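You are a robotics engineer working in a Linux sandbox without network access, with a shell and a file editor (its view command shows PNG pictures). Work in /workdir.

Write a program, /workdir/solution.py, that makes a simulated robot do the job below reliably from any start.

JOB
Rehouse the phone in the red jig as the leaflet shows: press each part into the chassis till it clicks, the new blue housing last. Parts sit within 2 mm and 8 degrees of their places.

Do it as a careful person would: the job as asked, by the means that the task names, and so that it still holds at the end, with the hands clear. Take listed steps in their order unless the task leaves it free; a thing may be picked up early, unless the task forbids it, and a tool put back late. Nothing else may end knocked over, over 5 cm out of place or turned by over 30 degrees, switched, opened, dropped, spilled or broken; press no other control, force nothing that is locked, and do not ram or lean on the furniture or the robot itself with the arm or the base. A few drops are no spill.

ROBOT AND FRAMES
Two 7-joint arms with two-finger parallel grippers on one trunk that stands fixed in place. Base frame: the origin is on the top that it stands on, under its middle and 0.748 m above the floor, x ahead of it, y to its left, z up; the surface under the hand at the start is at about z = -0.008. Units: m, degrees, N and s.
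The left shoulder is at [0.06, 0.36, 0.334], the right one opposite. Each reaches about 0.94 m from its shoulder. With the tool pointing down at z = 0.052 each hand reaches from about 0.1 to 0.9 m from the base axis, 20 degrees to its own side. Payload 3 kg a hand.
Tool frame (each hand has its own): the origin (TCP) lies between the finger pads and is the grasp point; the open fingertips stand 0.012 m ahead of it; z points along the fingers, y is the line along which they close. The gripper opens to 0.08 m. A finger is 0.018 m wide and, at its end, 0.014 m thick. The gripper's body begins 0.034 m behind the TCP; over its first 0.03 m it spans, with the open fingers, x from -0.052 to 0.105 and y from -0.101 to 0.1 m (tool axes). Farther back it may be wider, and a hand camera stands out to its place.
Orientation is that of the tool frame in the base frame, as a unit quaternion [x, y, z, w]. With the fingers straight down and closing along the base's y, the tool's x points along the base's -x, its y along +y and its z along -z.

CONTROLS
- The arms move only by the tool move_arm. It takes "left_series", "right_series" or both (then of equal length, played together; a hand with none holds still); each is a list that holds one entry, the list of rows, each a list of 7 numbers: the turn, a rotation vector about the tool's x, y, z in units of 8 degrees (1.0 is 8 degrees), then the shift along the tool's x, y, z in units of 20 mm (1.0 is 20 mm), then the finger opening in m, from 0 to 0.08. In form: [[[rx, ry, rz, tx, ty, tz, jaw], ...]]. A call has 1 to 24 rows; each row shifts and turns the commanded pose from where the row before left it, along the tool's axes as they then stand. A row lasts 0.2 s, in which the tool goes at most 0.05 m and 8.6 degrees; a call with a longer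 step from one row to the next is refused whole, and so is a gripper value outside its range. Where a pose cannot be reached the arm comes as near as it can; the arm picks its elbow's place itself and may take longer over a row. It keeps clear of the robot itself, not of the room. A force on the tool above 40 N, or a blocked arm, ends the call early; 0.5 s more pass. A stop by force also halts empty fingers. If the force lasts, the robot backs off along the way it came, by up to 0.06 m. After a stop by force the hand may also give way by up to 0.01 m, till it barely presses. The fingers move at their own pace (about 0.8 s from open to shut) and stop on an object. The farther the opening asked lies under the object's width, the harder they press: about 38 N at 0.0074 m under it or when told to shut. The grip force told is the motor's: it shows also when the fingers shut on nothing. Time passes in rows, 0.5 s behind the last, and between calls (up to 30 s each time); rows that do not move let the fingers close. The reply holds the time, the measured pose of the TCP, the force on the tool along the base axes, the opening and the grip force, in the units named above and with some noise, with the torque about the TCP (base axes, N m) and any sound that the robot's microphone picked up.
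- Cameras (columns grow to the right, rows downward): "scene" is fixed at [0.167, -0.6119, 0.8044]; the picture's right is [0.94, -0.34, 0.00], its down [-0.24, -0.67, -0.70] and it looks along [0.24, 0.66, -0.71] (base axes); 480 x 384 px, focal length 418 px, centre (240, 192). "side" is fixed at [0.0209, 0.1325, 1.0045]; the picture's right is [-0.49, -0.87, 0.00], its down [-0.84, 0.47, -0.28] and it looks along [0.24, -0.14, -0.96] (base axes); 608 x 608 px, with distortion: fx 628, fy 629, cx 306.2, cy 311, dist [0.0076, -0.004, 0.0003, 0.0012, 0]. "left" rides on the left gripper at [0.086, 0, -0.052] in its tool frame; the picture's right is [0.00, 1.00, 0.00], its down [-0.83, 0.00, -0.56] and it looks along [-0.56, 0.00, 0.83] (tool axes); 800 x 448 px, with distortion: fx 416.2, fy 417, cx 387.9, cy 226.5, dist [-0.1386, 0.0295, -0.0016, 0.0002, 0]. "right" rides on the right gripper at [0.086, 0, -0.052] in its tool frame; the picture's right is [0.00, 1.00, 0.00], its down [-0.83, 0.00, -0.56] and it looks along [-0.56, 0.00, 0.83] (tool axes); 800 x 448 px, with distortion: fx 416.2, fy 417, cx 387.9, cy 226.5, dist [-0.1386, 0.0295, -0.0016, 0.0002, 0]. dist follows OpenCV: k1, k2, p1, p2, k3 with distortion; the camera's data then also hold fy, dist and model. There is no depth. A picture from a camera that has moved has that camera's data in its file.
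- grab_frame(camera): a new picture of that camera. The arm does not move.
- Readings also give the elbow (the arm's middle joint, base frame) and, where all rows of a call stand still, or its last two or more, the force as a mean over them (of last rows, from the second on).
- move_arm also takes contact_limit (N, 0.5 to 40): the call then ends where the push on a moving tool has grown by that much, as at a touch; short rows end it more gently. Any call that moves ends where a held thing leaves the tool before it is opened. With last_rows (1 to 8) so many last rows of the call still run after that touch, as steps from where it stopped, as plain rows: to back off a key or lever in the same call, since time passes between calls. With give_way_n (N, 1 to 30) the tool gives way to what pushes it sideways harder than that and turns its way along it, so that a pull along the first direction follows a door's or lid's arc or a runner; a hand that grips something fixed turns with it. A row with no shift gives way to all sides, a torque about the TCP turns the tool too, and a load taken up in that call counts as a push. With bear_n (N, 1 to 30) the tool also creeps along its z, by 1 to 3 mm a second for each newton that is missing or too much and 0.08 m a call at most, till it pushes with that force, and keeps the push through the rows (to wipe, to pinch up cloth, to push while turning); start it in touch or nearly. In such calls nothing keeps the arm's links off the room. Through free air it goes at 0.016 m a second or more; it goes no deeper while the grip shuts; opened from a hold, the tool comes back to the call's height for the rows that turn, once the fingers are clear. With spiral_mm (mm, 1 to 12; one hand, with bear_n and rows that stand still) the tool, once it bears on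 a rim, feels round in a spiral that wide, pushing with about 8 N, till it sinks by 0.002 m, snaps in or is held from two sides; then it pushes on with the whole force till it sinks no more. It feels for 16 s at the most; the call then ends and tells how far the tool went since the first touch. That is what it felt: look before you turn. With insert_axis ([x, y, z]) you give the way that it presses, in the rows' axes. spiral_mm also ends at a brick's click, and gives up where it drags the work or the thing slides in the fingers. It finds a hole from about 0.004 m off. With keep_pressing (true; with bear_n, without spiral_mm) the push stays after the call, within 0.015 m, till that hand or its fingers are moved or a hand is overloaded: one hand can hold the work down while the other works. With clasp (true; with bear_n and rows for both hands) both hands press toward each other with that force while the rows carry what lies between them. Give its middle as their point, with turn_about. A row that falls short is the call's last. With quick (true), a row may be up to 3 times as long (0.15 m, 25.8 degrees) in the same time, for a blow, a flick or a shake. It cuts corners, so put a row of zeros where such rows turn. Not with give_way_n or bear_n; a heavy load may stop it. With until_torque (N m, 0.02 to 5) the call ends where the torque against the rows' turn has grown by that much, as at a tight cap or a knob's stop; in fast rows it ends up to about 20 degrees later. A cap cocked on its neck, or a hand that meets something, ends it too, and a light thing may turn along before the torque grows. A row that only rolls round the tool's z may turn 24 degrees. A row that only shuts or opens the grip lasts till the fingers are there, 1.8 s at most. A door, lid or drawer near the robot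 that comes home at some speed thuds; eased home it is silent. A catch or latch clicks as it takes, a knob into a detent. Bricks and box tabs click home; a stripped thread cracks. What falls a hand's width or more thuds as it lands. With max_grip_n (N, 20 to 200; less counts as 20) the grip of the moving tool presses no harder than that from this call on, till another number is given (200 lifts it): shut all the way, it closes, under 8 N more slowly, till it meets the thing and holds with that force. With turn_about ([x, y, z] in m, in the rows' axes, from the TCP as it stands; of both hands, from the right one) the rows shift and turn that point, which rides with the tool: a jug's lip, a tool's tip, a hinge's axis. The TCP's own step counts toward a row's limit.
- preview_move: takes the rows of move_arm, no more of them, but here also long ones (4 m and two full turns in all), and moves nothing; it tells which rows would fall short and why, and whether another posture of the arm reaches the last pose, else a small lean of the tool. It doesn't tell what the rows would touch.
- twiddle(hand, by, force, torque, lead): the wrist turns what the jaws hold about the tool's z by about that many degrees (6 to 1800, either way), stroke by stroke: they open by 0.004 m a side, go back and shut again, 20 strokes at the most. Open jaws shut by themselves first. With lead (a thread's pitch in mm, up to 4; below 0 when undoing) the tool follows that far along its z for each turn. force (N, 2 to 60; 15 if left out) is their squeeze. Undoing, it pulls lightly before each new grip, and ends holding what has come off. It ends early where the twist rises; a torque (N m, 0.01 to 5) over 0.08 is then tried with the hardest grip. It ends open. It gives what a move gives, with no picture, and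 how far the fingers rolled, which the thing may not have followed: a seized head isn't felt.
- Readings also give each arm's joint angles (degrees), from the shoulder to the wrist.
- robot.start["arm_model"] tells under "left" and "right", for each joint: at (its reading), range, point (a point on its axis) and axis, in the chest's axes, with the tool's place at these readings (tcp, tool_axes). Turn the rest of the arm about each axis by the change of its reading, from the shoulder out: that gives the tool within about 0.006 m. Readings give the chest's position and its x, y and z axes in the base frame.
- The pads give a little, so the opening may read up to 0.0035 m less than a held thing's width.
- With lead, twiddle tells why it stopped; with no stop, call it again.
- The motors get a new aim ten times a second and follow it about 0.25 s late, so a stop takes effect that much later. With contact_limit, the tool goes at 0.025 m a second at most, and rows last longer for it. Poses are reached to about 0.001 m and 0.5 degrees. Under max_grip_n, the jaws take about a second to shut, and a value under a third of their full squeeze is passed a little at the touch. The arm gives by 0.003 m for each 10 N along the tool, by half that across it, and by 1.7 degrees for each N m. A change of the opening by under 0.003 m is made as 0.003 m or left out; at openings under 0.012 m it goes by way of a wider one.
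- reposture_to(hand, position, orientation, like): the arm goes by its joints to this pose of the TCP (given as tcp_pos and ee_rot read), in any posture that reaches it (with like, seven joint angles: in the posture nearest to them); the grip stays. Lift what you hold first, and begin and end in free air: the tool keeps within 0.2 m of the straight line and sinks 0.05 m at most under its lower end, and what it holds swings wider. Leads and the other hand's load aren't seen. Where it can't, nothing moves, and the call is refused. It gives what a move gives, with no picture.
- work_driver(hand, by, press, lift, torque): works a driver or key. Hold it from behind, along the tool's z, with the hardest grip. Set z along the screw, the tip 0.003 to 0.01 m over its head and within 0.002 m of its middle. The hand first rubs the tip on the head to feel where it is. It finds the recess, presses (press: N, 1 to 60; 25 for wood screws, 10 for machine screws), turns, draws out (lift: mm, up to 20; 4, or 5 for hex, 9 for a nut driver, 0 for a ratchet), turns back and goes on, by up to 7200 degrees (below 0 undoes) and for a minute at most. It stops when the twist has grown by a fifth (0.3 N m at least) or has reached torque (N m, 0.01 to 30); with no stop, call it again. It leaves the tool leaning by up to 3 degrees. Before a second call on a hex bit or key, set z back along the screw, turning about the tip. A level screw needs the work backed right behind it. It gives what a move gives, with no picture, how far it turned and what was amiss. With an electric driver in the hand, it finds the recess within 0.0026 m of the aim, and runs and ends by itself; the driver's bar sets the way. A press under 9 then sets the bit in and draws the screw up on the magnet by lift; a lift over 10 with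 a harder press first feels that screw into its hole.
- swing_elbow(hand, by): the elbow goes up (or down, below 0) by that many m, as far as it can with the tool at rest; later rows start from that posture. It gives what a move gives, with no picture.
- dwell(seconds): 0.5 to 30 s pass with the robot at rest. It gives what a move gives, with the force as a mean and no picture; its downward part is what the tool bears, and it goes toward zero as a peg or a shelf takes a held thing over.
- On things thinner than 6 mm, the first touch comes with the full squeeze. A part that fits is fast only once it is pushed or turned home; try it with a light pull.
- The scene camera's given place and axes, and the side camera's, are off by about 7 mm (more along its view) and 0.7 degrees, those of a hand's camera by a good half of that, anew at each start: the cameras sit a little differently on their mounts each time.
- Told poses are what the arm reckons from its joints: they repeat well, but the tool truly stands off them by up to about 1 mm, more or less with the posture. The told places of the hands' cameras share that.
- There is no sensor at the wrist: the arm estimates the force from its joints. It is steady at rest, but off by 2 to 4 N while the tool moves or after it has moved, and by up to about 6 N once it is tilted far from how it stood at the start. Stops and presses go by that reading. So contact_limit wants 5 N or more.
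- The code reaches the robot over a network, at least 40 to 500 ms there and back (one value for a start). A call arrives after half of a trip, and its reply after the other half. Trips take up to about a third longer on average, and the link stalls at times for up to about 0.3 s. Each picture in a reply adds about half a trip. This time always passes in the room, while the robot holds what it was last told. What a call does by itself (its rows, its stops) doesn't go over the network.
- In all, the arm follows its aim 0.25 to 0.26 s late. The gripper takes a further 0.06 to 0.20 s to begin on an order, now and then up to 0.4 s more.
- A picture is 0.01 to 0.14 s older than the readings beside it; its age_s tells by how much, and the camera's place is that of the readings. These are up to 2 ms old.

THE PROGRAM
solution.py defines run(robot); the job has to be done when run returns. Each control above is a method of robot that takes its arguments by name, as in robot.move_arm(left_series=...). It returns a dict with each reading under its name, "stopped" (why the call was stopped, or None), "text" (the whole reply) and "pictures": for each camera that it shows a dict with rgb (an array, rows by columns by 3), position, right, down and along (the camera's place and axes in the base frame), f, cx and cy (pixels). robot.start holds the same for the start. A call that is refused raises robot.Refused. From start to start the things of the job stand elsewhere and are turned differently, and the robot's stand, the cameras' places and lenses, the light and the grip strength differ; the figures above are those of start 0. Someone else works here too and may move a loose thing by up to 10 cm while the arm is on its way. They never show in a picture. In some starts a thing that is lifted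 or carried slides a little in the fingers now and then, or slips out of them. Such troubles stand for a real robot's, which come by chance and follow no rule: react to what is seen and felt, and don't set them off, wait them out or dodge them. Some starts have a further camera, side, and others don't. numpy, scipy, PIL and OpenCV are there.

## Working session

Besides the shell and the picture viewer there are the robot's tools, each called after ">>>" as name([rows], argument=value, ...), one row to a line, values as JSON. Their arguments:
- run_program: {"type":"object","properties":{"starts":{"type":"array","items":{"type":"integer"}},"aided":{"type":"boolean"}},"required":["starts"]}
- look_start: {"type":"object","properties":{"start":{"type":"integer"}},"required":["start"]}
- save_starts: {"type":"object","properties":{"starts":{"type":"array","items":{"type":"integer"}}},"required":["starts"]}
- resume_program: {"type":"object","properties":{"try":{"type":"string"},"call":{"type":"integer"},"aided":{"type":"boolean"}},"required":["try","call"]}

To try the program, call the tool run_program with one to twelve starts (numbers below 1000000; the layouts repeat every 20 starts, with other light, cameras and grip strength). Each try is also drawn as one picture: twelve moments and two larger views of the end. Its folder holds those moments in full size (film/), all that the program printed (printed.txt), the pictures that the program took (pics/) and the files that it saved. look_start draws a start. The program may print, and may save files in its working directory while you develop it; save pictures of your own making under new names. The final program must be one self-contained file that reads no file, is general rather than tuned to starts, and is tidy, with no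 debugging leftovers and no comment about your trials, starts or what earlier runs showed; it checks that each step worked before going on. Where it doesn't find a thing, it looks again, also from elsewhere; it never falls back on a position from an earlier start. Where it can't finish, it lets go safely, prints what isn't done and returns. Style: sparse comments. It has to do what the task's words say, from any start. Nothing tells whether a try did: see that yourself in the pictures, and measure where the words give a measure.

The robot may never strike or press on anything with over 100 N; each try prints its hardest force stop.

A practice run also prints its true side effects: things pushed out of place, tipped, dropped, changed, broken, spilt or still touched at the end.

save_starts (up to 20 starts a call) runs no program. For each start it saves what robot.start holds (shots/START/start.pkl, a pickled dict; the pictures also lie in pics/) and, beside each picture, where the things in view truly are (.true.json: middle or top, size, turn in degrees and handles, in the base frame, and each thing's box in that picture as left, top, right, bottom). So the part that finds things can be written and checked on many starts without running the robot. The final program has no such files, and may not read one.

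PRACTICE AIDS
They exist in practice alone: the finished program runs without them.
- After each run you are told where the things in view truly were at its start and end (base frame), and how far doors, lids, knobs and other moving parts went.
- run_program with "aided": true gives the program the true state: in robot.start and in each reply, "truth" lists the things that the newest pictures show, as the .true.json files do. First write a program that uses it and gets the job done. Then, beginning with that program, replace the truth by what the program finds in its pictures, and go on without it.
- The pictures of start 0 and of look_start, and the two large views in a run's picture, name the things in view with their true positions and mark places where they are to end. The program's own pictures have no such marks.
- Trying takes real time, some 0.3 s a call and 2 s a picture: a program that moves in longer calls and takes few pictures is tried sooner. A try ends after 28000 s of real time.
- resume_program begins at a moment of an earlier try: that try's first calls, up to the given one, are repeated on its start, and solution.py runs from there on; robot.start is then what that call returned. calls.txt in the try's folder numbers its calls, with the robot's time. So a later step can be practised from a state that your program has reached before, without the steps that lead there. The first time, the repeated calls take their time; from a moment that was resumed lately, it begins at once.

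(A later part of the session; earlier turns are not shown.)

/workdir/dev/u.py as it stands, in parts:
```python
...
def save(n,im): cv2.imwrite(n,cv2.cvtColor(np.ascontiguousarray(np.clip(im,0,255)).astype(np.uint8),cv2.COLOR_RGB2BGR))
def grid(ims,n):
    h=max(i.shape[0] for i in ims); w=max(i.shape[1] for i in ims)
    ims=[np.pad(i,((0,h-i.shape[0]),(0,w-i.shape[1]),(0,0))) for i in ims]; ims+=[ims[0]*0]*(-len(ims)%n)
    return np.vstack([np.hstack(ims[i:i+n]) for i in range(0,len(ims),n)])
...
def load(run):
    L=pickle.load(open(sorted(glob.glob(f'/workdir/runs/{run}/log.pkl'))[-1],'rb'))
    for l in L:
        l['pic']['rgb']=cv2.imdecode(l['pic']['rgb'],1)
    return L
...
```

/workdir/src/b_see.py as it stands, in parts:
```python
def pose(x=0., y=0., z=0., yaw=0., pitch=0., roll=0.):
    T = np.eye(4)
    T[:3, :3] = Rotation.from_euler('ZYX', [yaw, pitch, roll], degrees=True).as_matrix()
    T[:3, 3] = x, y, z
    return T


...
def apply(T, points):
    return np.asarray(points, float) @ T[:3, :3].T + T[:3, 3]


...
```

```bash
cd /workdir && cat dev/u.py dev/sum.py dev/kin.py dev/exp.py; ls dev runs | head -120
```

```text
import sys,pickle,glob,time
exec(''.join(open(f).read() for f in sorted(glob.glob('/workdir/src/[a-c]_*.py'))))
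np.set_printoptions(precision=2,suppress=True,linewidth=190)
KEY={'blue logic board':'logic board','green socket board':'socket board','square camera':'camera','gold earpiece':'earpiece','white headphone jack':'jack','round vibration motor':'motor','long loudspeaker':'loudspeaker','orange link strip':'link strip','black board shield':'shield','small phone battery':'battery','new blue housing':'housing'}
def save(n,im): cv2.imwrite(n,cv2.cvtColor(np.ascontiguousarray(np.clip(im,0,255)).astype(np.uint8),cv2.COLOR_RGB2BGR))
def grid(ims,n):
    h=max(i.shape[0] for i in ims); w=max(i.shape[1] for i in ims)
    ims=[np.pad(i,((0,h-i.shape[0]),(0,w-i.shape[1]),(0,0))) for i in ims]; ims+=[ims[0]*0]*(-len(ims)%n)
    return np.vstack([np.hstack(ims[i:i+n]) for i in range(0,len(ims),n)])
def overlay(v,items,centre=None,w=800,h=448,k=2):
    c=np.array([399.5,223.5]) if centre is None else np.round(centre)+.5
    im=cv2.resize(cv2.getRectSubPix(v.image.astype(np.uint8),(w,h),tuple(map(float,c))),None,fx=k,fy=k,interpolation=cv2.INTER_CUBIC)
    for E,T,*hid in items:
        P,uv,n,tr=v.edges(E,T,1.5,*hid); u=v.pixels(apply(T,P)); ok=(abs(((u-uv)*n).sum(1))<.9)&(tr>.3)
        for q,o in zip(u,ok):
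            q=((q-c+[w/2,h/2])*k-.5)*16
            cv2.circle(im,(int(q[0]),int(q[1])),14,(0,255,0) if o else (255,0,255),-1,cv2.LINE_AA,4)
    return im[::-1,::-1]
def load(run):
    L=pickle.load(open(sorted(glob.glob(f'/workdir/runs/{run}/log.pkl'))[-1],'rb'))
    for l in L:
        l['pic']['rgb']=cv2.imdecode(l['pic']['rgb'],1)
    return L
def view(l): return View(l['pic'],l['mount'],l['hand'],l['gap'])
# usage: sum.py N|name.. [-v]: short account of the last N runs
import sys,os,re
a=[x for x in sys.argv[1:] if x!='-v']; runs=sorted(os.listdir('runs'))
runs=runs[-int(a[0]):] if a[0].isdigit() else a
for r in runs:
    pr=open(f'runs/{r}/printed.txt').read().strip().splitlines()
    print('#',r,pr[-1][:200] if pr else '')
    if not os.path.exists(f'runs/{r}/trace.txt'): continue
    T=re.sub(' +',' ',open(f'runs/{r}/trace.txt').read()).replace('[ ','[').replace(' ]',']')
    for b in T.split('\n== '):
        ls=b.split('\n'); odd=[l for l in ls[1:] if re.search('TROUBLE|LOST|RESYNC|noreach|search|stopped|out of reach|thud|pop|POSTURE',l)]
        odd+=[l for l in ls if 'choose' in l and ' 0 ' not in l]
        if odd: print('  ',ls[0][:22],'|',' | '.join(re.sub(r'\(the readings.*|; the commanded.*','',l.strip())[:110] for l in odd[:8]))
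from u import *
exec(open('/workdir/src/d_arm.py').read())
from scipy.optimize import least_squares
S=pickle.load(open('/workdir/shots/19/start.pkl','rb'))
def mk(side):
    M={k:np.array(v,float) for k,v in S['arm_model'][side].items()}
    def fk(q,all=False):
        T=pose(z=334); P=[]
        for p,a,d in zip(M['point']*1000,M['axis'],np.radians(q-M['at'])):
            P.append(apply(T,p)); X=np.eye(4); X[:3,:3]=cv2.Rodrigues(a*d)[0]; X[:3,3]=p-X[:3,:3]@p; T=T@X
        E=np.eye(4); E[:3,:3]=M['tool_axes'].T; E[:3,3]=M['tcp']*1000
        return (T@E,np.array(P)) if all else T@E
    def ik(T,seed,w=.002):
        lo,hi=M['range'].T
        f=lambda q:np.r_[((fk(q)-T)[:3]*[100,100,100,1]).ravel(),w*(q-seed)]
        r=least_squares(f,np.clip(seed,lo+4,hi-4),bounds=(lo+3,hi-3),max_nfev=40)
        return r.x,np.linalg.norm(r.fun[:12])
    return M,fk,ik
if __name__=='__main__':
    M,fk,ik=mk('right'); print(S['arm_model']['left']['range'], S['arm_model']['left']['axis'][0])
    rng=np.random.default_rng(0)
    for name,T in ('jig250',above(pose(306,-401,5,-86),z=200)),('jig',above(pose(306,-401,5,-86),z=10)),('strip',above(pose(192,-300,5,-93),z=10)),('housing',above(pose(214,-637,5,-105),z=10)):
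        out=[]
        for i in range(60):
            q,e=ik(T,rng.uniform(*M['range'].T)*[.5,.5,.5,1,1,1,1])
            if e<1 and abs(q[4])>70 and all(abs(q-o).max()>35 for o in out): out.append(q)
        print(name)
        for q in sorted(out,key=lambda q:q[4]): P=fk(q,True)[1]; print('  ',q.round().astype(int),'elbow',P[3].round(),'wrist',P[4].round())
# usage: exp.py run time body.py : builds solution.py that resumes with the logged calibration
from u import *
L=load(sys.argv[1]); t=float(sys.argv[2]); M={l['arm']:l['mount'] for l in L if l['t']<=t}
TM={l['arm']:numbers(inv(l['hand'])@View(l['pic']).told) for l in L}
ch=([l for l in L if l['t']>t+.2]+L[-1:])[0]['chassis']
s=''.join(open(f).read() for f in sorted(glob.glob('src/*.py')))
s+=f'''

def run(robot):
    robot.start.setdefault('arm_model', dict(left=dict(point=[[.06,.36]]), right=dict(point=[[.06,-.36]])))
    job = Job(robot); job.chassis = np.array({ch.tolist()})
    for a in job.arms:
        a.mount = np.array({ {k:v.tolist() for k,v in M.items()} }[a.name]); a.told_mounts = [{ {k:v.tolist() for k,v in TM.items()} }[a.name]] * 9; a.jaw = min(a.gap, 80)
    try: body(job, *job.arms)
    finally: trace_end()
'''+open(sys.argv[3]).read()
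open('solution.py','w').write(s)
dev:
c1.pkl
c1.py
d1.py
edge.py
exp.py
exp0.py
f1.py
kin.py
lay.py
layouts.pkl
lib0.py
lib1.py
m1.npy
m1.py
m2.npy
m2.py
m3.py
m4.py
p1.pkl
p1.py
p2.pkl
p2.py
s1.py
show.py
sum.py
tips.py
u.py
vis.py

runs:
002_start1
003_start0
004_start0
005_start0
006_start0
007_start0
008_start0
009_start19
009_start4
010_start10
010_start15
010_start3
010_start5
011_start3
012_start3
013_start3
014_start3
015_start3
016_start3
017_start3
018_start3
019_start20
019_start21
020_start20
021_start20
022_start20
023_start20
023_start22
023_start23
023_start24
023_start25
023_start26
024_start24
025_start19
026_start24
```

View /workdir/start0/pics/000_scene.png

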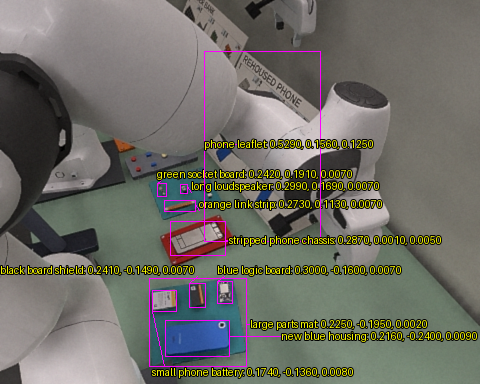

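```bash
cd /workdir && cat dev/lay.py dev/exp0.py; python3 - <<'E'
import pickle,numpy as np
L=pickle.load(open('dev/layouts.pkl','rb'))
print(type(L)); 
x=L[0] if not isinstance(L,dict) else list(L.values())[0]
print(x if len(str(x))<4000 else str(x)[:4000])
E
```

```text
import json,glob
from vis import *
KEY={'blue logic board':'logic','green socket board':'socket','square camera':'camera','gold earpiece':'earpiece','white headphone jack':'jack','round vibration motor':'motor','long loudspeaker':'speaker','orange link strip':'strip','black board shield':'shield','small phone battery':'battery','new blue housing':'housing','stripped phone chassis':'chassis','phone leaflet':'leaflet','blue charging board':'charger','peg holder':'peg','white sleeve':'sleeve'}
def layout(s):
    d={}
    for f in glob.glob(f'shots/{s}/pics/*.true.json'):
        for t in json.load(open(f))['things']:
            if t['name'] in KEY: d[KEY[t['name']]]=(np.array([*np.array(t['centre'][:2])*1000,t['foot_top_z'][0]*1000,t['yaw']]),np.array(t['size'])*1000)
    st=pickle.load(open(f'shots/{s}/start.pkl','rb')); z=d['battery'][0][2]-3; best=None
    for c in ('scene','side'):
        v=View(st['pictures'][c]); im=v.rect(np.array([280,-150,z,0]),400,800,1).astype(np.float32)
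        red=((im[...,0]-im[...,1])/(im.sum(2)+20)>.15).astype(np.uint8)
        for k in cv2.findContours(cv2.morphologyEx(red,cv2.MORPH_CLOSE,np.ones((9,9))),cv2.RETR_EXTERNAL,cv2.CHAIN_APPROX_NONE)[0]:
            (x,y),(w,h),a=cv2.minAreaRect(k)
            if w<h: w,h,a=h,w,a-90
            e=abs(w-160)+abs(h-95)
            if best is None or e<best[0]: best=(e,np.array([80+x,250-y,z,-a-90]))
    d['chassis']=(best[1],np.array([58,123,6]))
    return d
if __name__=='__main__':
    ims=[]; A={}
    for s in range(20):
        d=A[s]=layout(s); im=np.full((290,480,3),255,np.uint8); y0=500 if s!=19 else 200
        px=lambda p:np.stack([(y0-p[...,1])/2,(560-p[...,0])/2],-1).astype(np.int32)
        for k,(p,z) in d.items():
            cv2.polylines(im,[px(place(p,np.array([[1,1,0],[1,-1,0],[-1,-1,0],[-1,1,0]])*z/2))],True,(255,0,0) if k=='chassis' else (0,0,255) if k in('charger','leaflet','sleeve') else (0,0,0),1)
        for c in ((60,360),(60,-360),(0,0)): cv2.circle(im,tuple(map(int,px(np.array(c)))),32,(90,90,90),-1)
        cv2.putText(im,str(s),(5,20),0,.7,(0,0,0),2); ims.append(im)
        print(s,np.round(d['chassis'][0]), 'leaf front', np.round(place(d['leaflet'][0],np.array([0,-96,0]))[:2]) if 'leaflet' in d else None,'charger in jig', np.round(place([0,0,0,-d['chassis'][0][3]],d['charger'][0][:3]-d['chassis'][0][:3])))
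    pickle.dump(A,open('dev/layouts.pkl','wb'))
    save('v/a.png',grid(ims,4))
# usage: exp0.py layout z_jig body.py : builds solution.py for a whole try with known places
import sys,glob,pickle,numpy as np
d=pickle.load(open('dev/layouts.pkl','rb'))[int(sys.argv[1])]; z=float(sys.argv[2])
N={'socket board':'socket','logic board':'logic','loudspeaker':'speaker','link strip':'strip'}
names=['socket board','logic board','earpiece','jack','camera','motor','loudspeaker','link strip','battery','shield','housing']
P={n:[float(v) for v in (*d[N.get(n,n)][0][:2],z+3.7,d[N.get(n,n)][0][3])] for n in names}
C={4:[222,18,z,-92],19:[306,-401,z,-86],2:[279,56,z,-88]}[int(sys.argv[1])]
s=''.join(open(f).read() for f in sorted(glob.glob('src/*.py')))
s+=f'''

def run(robot):
    job = Job(robot); job.chassis = pose(*{C}); job.places = {{n: pose(*p) for n, p in {P}.items()}}
    try: body(job, *job.arms[::-1])
    finally: trace_end()
def J(arm): return np.array(arm.reply[arm.name + '_joint angles']).round().astype(int).tolist(), (np.array(arm.reply[arm.name + '_elbow']) * 1000).round().astype(int).tolist()
def repost(arm, T, like):
    try: arm.read(arm.robot.reposture_to(hand=arm.name, position=(T[:3, 3] / 1000).tolist(), orientation=Rotation.from_matrix(T[:3, :3]).as_quat().tolist(), like=[float(v) for v in like]))
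    except arm.robot.Refused as e: trace('T refused', str(e)[:200]); return False
    arm.aim = T; return True
def pv(arm, *targets):
    try: t = arm.robot.preview_move(**arm.series([arm.aim, *targets]))['text']
    except arm.robot.Refused as e: return 'REF'
    if 'every row' in t: return 'ok'
    m = re.search(r'short: row ([\\d, ]+) \\(row \\d+: (.*?); short by ([\\d.]+) m and ([\\d.]+)', t)
    if not m: return t[:200]
    why = 'B' if 'body' in m[2] else 'O' if 'other arm' in m[2] else 'j' + ''.join(re.findall(r'\\d', m[2].split('(')[0])) if 'joint' in m[2] else 'S' if 'itself' in m[2] else m[2]
    return '%s%s:%d%s' % (m[1].replace(', ', ''), why, float(m[3]) * 1000, '' if 'another posture' in t else '!')
'''+open(sys.argv[3]).read()
open('solution.py','w').write(s)
<class 'dict'>
{'logic': (array([ 300., -160.,    5., -104.]), array([51., 27.,  4.])), 'socket': (array([242., 191.,   5., -85.]), array([51., 11.,  4.])), 'camera': (array([351., 222.,   5., -87.]), array([10., 10.,  7.])), 'earpiece': (array([353., 172.,   5., -89.]), array([14., 10.,  5.])), 'jack': (array([356., 122.,   5., -84.]), array([ 8., 10.,  5.])), 'motor': (array([296., 219.,   5., -86.]), array([10., 10.,  4.])), 'speaker': (array([299., 169.,   5., -88.]), array([28., 10.,  5.])), 'strip': (array([273., 113.,   5., -90.]), array([ 9., 79.,  4.])), 'shield': (array([ 241., -149.,    5.,  -99.]), array([51., 27.,  5.])), 'battery': (array([ 174., -136.,    5., -101.]), array([40., 48.,  6.])), 'housing': (array([ 216., -240.,    5., -103.]), array([ 58., 123.,   8.])), 'leaflet': (array([529., 156.,  -8., -80.]), array([420., 193., 265.])), 'chassis': (array([289.99484253,  -1.85162354,   2.        , -83.92753601]), array([ 58, 123,   6])), 'charger': (array([339., 316.,  -4., -84.]), array([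 7., 40., 77.]))}
```

```bash
cd /workdir/dev && python3 - <<'E'
from u import *
A=pickle.load(open('layouts.pkl','rb'))
ims=[]
for s,d in A.items():
    im=np.full((290,480,3),255,np.uint8); y0=500 if s!=19 else 200
    px=lambda p:np.stack([(y0-p[...,1])/2,(560-p[...,0])/2],-1).astype(np.int32)
    for k,(p,z) in d.items():
        cv2.polylines(im,[px(apply(pose(*p),np.array([[1,1,0],[1,-1,0],[-1,-1,0],[-1,1,0]])*z/2))],True,(255,0,0) if k=='chassis' else (0,0,255) if k in('charger','leaflet','sleeve') else (0,0,0),1)
    for c in ((60,360),(60,-360),(0,0)): cv2.circle(im,tuple(map(int,px(np.array(c)))),32,(90,90,90),-1)
    cv2.putText(im,str(s),(5,20),0,.7,(0,0,0),2); ims.append(im)
    r=lambda n,y:int(np.hypot(d[n][0][0]-60,d[n][0][1]-y))
    print(s,d['chassis'][0].round(),' '.join('%s %d/%d'%(n[:4],r(n,-360),r(n,360)) for n in ['chassis','socket','logic','camera','motor','strip','battery','shield','housing']))
save('../v/a.png',grid(ims,4))
E
```

```text
0 [290.  -2.   2. -84.] chas 425/428 sock 580/248 logi 312/572 came 650/322 moto 625/274 stri 518/326 batt 251/508 shie 277/540 hous 196/619
1 [286.  -2.   6. -85.] chas 423/426 sock 618/287 logi 334/525 came 673/386 moto 656/332 stri 547/346 batt 219/542 shie 279/530 hous 246/623
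2 [268.  51.   2. -88.] chas 460/372 sock 600/167 logi 388/485 came 649/242 moto 635/193 stri 527/246 batt 296/464 shie 343/472 hous 280/563
3 [283. -25.   7. -89.] chas 402/444 sock 551/218 logi 345/544 came 594/289 moto 582/242 stri 475/296 batt 222/563 shie 287/549 hous 268/643
4 [226.  48.   3. -92.] chas 440/353 sock 575/145 logi 260/530 came 586/186 moto 590/147 stri 492/228 batt 231/490 shie 238/508 hous 146/596
5 [275.  16.   3. -94.] chas 433/406 sock 573/205 logi 389/554 came 616/284 moto 605/235 stri 497/281 batt 310/488 shie 349/520 hous 275/599
6 [228. -58.   1. -96.] chas 345/450 sock 506/299 logi 275/620 came 574/359 moto 549/317 stri 443/380 batt 185/576 shie 228/597 hous 170/684
7 [300.  60.   3. -96.] chas 483/384 sock 645/217 logi 350/573 came 695/317 moto 681/263 stri 573/276 batt 316/473 shie 328/525 hous 236/582
8 [309.  42.   4. -91.] chas 473/403 sock 623/230 logi 375/501 came 670/328 moto 656/275 stri 548/292 batt 321/437 shie 345/467 hous 259/548Traceback (most recent call last):
  File "<stdin>", line 12, in <module>
  File "<stdin>", line 12, in <genexpr>
  File "<stdin>", line 11, in <lambda>
KeyError: 'camera'
```

View /workdir/v/a.png

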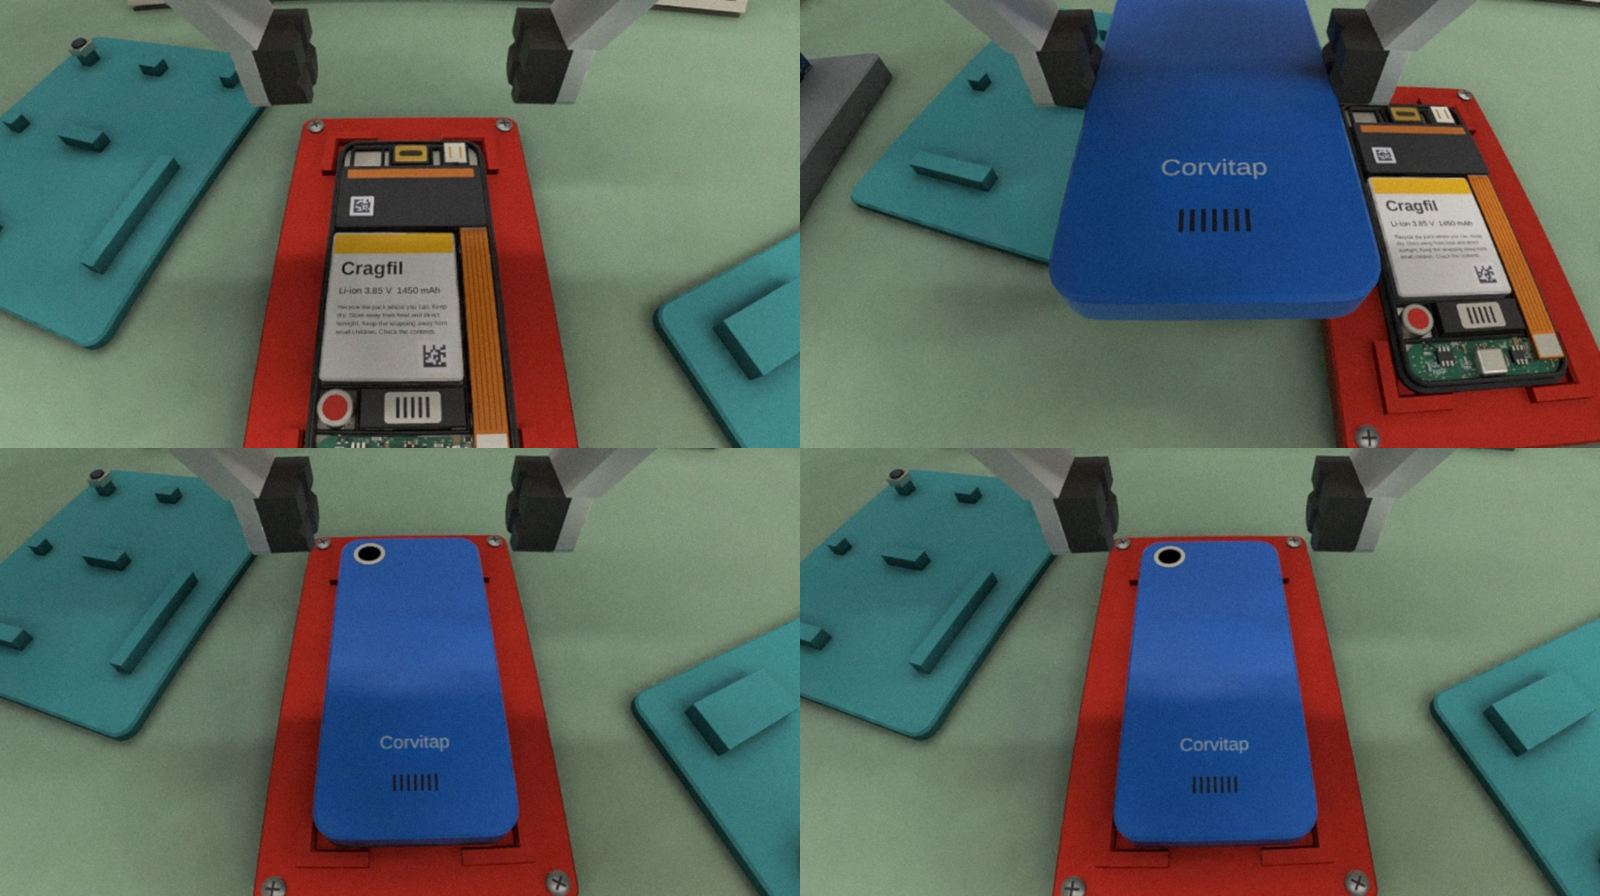

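```bash
cd /workdir/dev && python3 - <<'E'
from u import *
A=pickle.load(open('layouts.pkl','rb'))
ims=[]
for s,d in A.items():
    im=np.full((290,480,3),255,np.uint8); y0=500 if s!=19 else 200
    px=lambda p:np.stack([(y0-p[...,1])/2,(560-p[...,0])/2],-1).astype(np.int32)
    for k,(p,z) in d.items():
        cv2.polylines(im,[px(apply(pose(*p),np.array([[1,1,0],[1,-1,0],[-1,-1,0],[-1,1,0]])*z/2))],True,(255,0,0) if k=='chassis' else (0,0,255) if k in('charger','leaflet','sleeve') else (0,0,0),1)
    for c in ((60,360),(60,-360),(0,0)): cv2.circle(im,tuple(map(int,px(np.array(c)))),32,(90,90,90),-1)
    cv2.putText(im,str(s),(5,20),0,.7,(0,0,0),2); ims.append(im)
    r=lambda n,y:int(np.hypot(d[n][0][0]-60,d[n][0][1]-y)) if n in d else 0
    if s>8: print(s,d['chassis'][0].round(),' '.join('%s %d/%d'%(n[:4],r(n,-360),r(n,360)) for n in ['chassis','socket','logic','camera','motor','strip','battery','shield','housing']))
save('../v/a.png',grid(ims,4))
E
```

```text
9 [273.  48.   0. -86.] chas 460/377 sock 607/222 logi 351/537 came 0/0 moto 0/0 stri 557/303 batt 318/449 shie 330/494 hous 238/560
10 [305. -22.   4. -84.] chas 417/453 sock 544/302 logi 342/572 came 613/375 moto 588/328 stri 483/379 batt 218/584 shie 284/574 hous 267/669
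11 [305. -16.   0. -85.] chas 422/448 sock 547/289 logi 336/541 came 631/344 moto 0/0 stri 498/371 batt 248/511 shie 291/524 hous 227/614
12 [293. -13.   4. -87.] chas 417/439 sock 528/243 logi 334/587 came 601/285 moto 574/249 stri 469/326 batt 246/536 shie 290/560 hous 225/644
13 [274.  38.   2. -91.] chas 451/386 sock 571/171 logi 309/522 came 637/209 moto 614/173 stri 507/254 batt 247/488 shie 274/502 hous 193/591
14 [267.  -7.   5. -96.] chas 409/421 sock 549/221 logi 263/590 came 590/294 moto 579/247 stri 473/298 batt 259/490 shie 254/541 hous 159/599
15 [316.  -7.   9. -86.] chas 436/447 sock 546/232 logi 350/641 came 605/295 moto 586/250 stri 478/312 batt 284/546 shie 314/595 hous 234/657
16 [298.   9.   7. -90.] chas 438/423 sock 567/251 logi 309/558 came 639/319 moto 613/274 stri 507/331 batt 208/547 shie 259/549 hous 208/643
17 [319.  35.   4. -94.] chas 471/415 sock 613/259 logi 378/569 came 662/358 moto 648/304 stri 541/320 batt 288/513 shie 333/539 hous 268/622
18 [294. -40.   8. -90.] chas 396/462 sock 535/255 logi 299/584 came 574/337 moto 564/287 stri 459/329 batt 241/517 shie 266/550 hous 183/628
19 [ 314. -413.    4.  -85.] chas 259/813 sock 173/590 logi 313/952 came 269/595 moto 228/578 stri 144/673 batt 207/899 shie 262/926 hous 316/1008
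```

View /workdir/v/a.png

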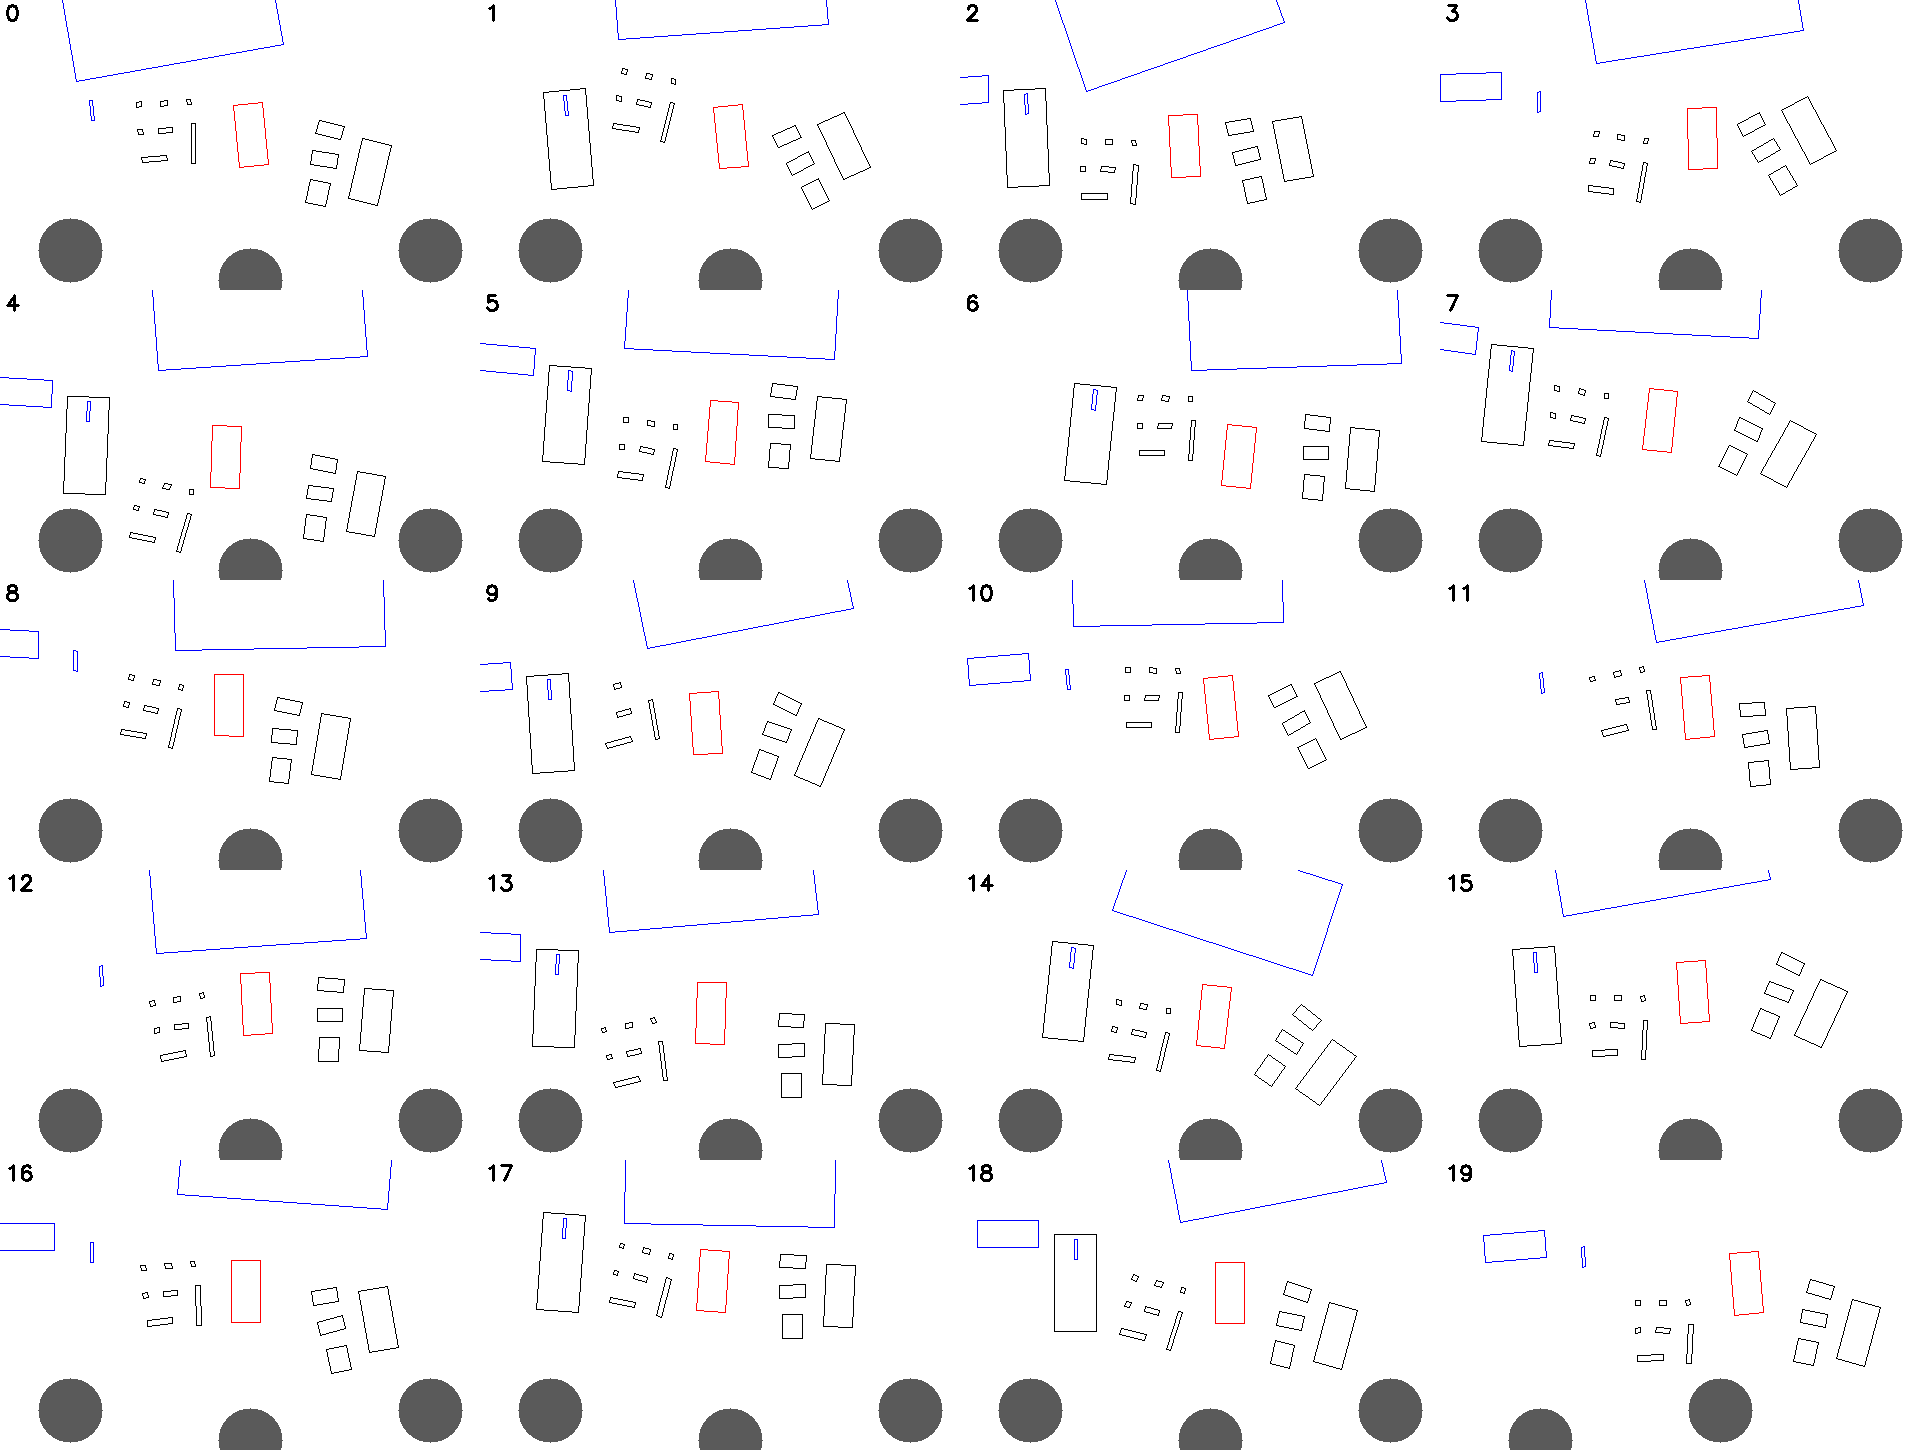

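```bash
cd /workdir && for r in 024_start24 026_start24 025_start19; do echo "## $r"; grep -v '>>' runs/$r/trace.txt | cut -c1-330 | head -48; done
```

```text
## 024_start24
T right None [24, -18, 44, 151, 19, 44, 55] [-2, -324, 653]
T    socket  0=23B:67! 90=23O:53! -90=23B:144! 180=23O:53!
T    camera 0=ok 90=ok -90=23B:86 180=ok
T    motor 0=23B:38! 90=23O:26! -90=23B:107! 180=23O:25!
T    loudspe 0=23B:3! 90=ok -90=23B:92! 180=23B:4!
T    link st 0=23B:9 90=ok -90=23B:107 180=ok
T right [ 67. -10.   0. 150.   0.  40.  67.] [64, -14, 3, 152, 1, 41, 68] [59, -352, 661]
T    socket  0=23B:67! 90=23O:52! -90=23B:140! 180=23O:52!
T    camera 0=ok 90=ok -90=23B:83 180=ok
T    motor 0=23B:38! 90=23O:26! -90=23B:107! 180=23O:26!
T    loudspe 0=23B:5! 90=ok -90=23B:92! 180=23B:4!
T    link st 0=23B:9 90=ok -90=23B:107 180=ok
T right [ 17.  10.  50. 150.   0.  40.  67.] [43, -15, 25, 152, 9, 42, 62] [30, -340, 659]
T    socket  0=23B:67! 90=23O:52! -90=23B:143! 180=23O:52!
T    camera 0=ok 90=ok -90=23B:83 180=ok
T    motor 0=23B:38! 90=23O:26! -90=23B:107! 180=23O:26!
T    loudspe 0=23B:5! 90=ok -90=23B:92! 180=23B:4!
T    link st 0=23B:16 90=ok -90=23B:106 180=ok
T right [ -3.  35.  70. 150. -40.  50.  67.] [43, -15, 25, 152, 9, 42, 62] [30, -340, 659]
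T    socket  0=23B:67! 90=23O:52! -90=23B:146! 180=23O:51!
T    camera 0=ok 90=ok -90=23B:83 180=ok
T    motor 0=23B:38! 90=23O:26! -90=23B:107! 180=23O:26!
T    loudspe 0=23B:5! 90=ok -90=23B:92! 180=23B:4!
T    link st 0=23B:16 90=ok -90=23B:109 180=ok
T left None [24, -26, 44, 157, 25, 45, 44] [-40, 342, 644]
T    logic b 0=ok 90=ok -90=ok 180=ok
T    battery 0=ok 90=23B:81 -90=ok 180=ok
T    shield 0=ok 90=23B:31 -90=ok 180=ok
T    housing 0=23B:59! 90=23B:73! -90=23B:13! 180=23B:45!
T refused it found no way there; nothing moved
T left [-15.  10. -50. 150.   0.  40. -65.] [14, -30, 54, 156, 33, 48, 38] [-71, 324, 631]
T    logic b 0=ok 90=ok -90=ok 180=ok
T    battery 0=ok 90=23B:92 -90=ok 180=ok
T    shield 0=ok 90=23B:31 -90=ok 180=ok
T    housing 0=23B:59! 90=23B:78! -90=23B:13! 180=23B:45!
T left [  5.  35. -70. 150.  40.  50. -65.] [26, -25, 41, 157, 22, 45, 46] [-31, 345, 647]
T    logic b 0=ok 90=ok -90=ok 180=ok
T    battery 0=ok 90=23B:81 -90=ok 180=ok
T    shield 0=ok 90=23B:35 -90=ok 180=ok
T    housing 0=23B:59! 90=23B:74! -90=23B:13! 180=23B:45!
## 026_start24
T L [-3, -45, -7, 157, -5, 68, -6] [-107, 362, 615] R [1, -46, -8, 157, -6, 68, -3] [-108, -374, 614]
T    socket  0 0 -18=234O:90! -12=234O:80! 0=234B:55! 12=234B:37! 24=234B:20! 36=34B:47!
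T    socket  90 0 -18=ok -12=ok 0=234O:53! 12=234O:91! 24=234O:110! 36=234O:119!
T    socket  180 0 -18=234B:21! -12=234B:28! 0=234O:53! 12=234O:90! 24=234O:122! 36=234O:152!
T    motor 0 0 -18=234O:85! -12=234O:70! 0=234O:29! 12=34B:47! 24=4B:14! 36=ok
T    motor 90 0 -18=ok -12=ok 0=234O:29! 12=234O:53! 24=234B:80! 36=234O:109!
T    motor 180 0 -18=34B:6! -12=34B:51! 0=234O:29! 12=234O:75! 24=234O:112! 36=234O:139!
T    link st 0 0 -18=234B:83! -12=234B:61 0=34B:52 12=ok 24=ok 36=ok
T    loudspe 0 0 -18=234O:45! -12=234O:34! 0=34B:52! 12=ok 24=ok 36=ok
T L [-54, -47, -31, 153, -24, 71, 21] [-82, 235, 600]
T    socket  90 0 -18=ok -12=ok 0=234O:36! 12=234O:99! 24=234O:132! 36=234O:158!
T    motor 90 0 -18=ok -12=ok 0=234O:43! 12=234O:87! 24=234O:115! 36=234O:137!
T    housing 0 45 -18=234O:54! -12=234O:45! 0=234B:15! 12=4B:32! 24=ok 36=ok
T    housing 20 45 -18=234O:71! -12=234O:52! 0=34B:46! 12=34B:14! 24=ok 36=ok
T    housing -180 45 -18=4B:4! -12=34B:9! 0=234B:10! 12=234O:41! 24=234O:68! 36=234O:67!
T    housing -160 45 -18=ok -12=ok 0=ok 12=234O:56! 24=234O:100! 36=234O:130!
## 025_start19
T right None [-52, -60, 38, 157, 32, 79, -42] [-49, -139, 549]
T    sock=1234B:65! logi=12B:65 earp=1234B:65 jack=1234B:65 came=1234B:65 moto=1234B:65! loud=1234B:65 link=1234B:65 batt=1234B:65 shie=1234B:65 hous=1234B:65
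T  low [-57, -65, 65, 174, 63, 68, -55] [-24, -91, 499]
T refused it found no way there; nothing moved
T right [  -9.    0.    0.  140. -150.  -20. -150.] [-1, -57, -10, 174, -9, 63, -6] [-161, -371, 575]
T    sock=1234B:95! logi=1234B:95 earp=1234B:95 jack=1234B:95 came=1234B:95 moto=1234B:95! loud=1234B:95 link=1234B:95 batt=1234B:95 shie=1234B:95 hous=1234B:95
T  low [40, -80, -62, 174, -62, 83, 31] [-125, -613, 425]
T refused it found no way there; nothing moved
T right [ -69.   30.   60.  150. -100.   20.  100.] [-138, 81, 129, 169, -50, 88, 30] [-124, -610, 436]
T    sock=1234B:109! logi=1234B:109 earp=1234B:109 jack=1234B:109 came=1234B:109 moto=1234B:109! loud=1234B:109 link=1234B:109 batt=1234B:109 shie=1234B:109 hous=1234B:109
T  low [-140, 79, 122, 173, -57, 83, 30] [-127, -607, 437]
T refused it found no way there; nothing moved
T right [ -99.   60.   90.  150. -100.   50.  100.] [-138, 82, 129, 169, -50, 89, 30] [-122, -613, 430]
T    sock=1234B:110! logi=1234B:110 earp=1234B:110 jack=1234B:110 came=1234B:110 moto=1234B:110! loud=1234B:110 link=1234B:110 batt=1234B:110 shie=1234B:110 hous=1234B:110
T  low [-139, 80, 122, 173, -58, 84, 30] [-125, -611, 432]
```

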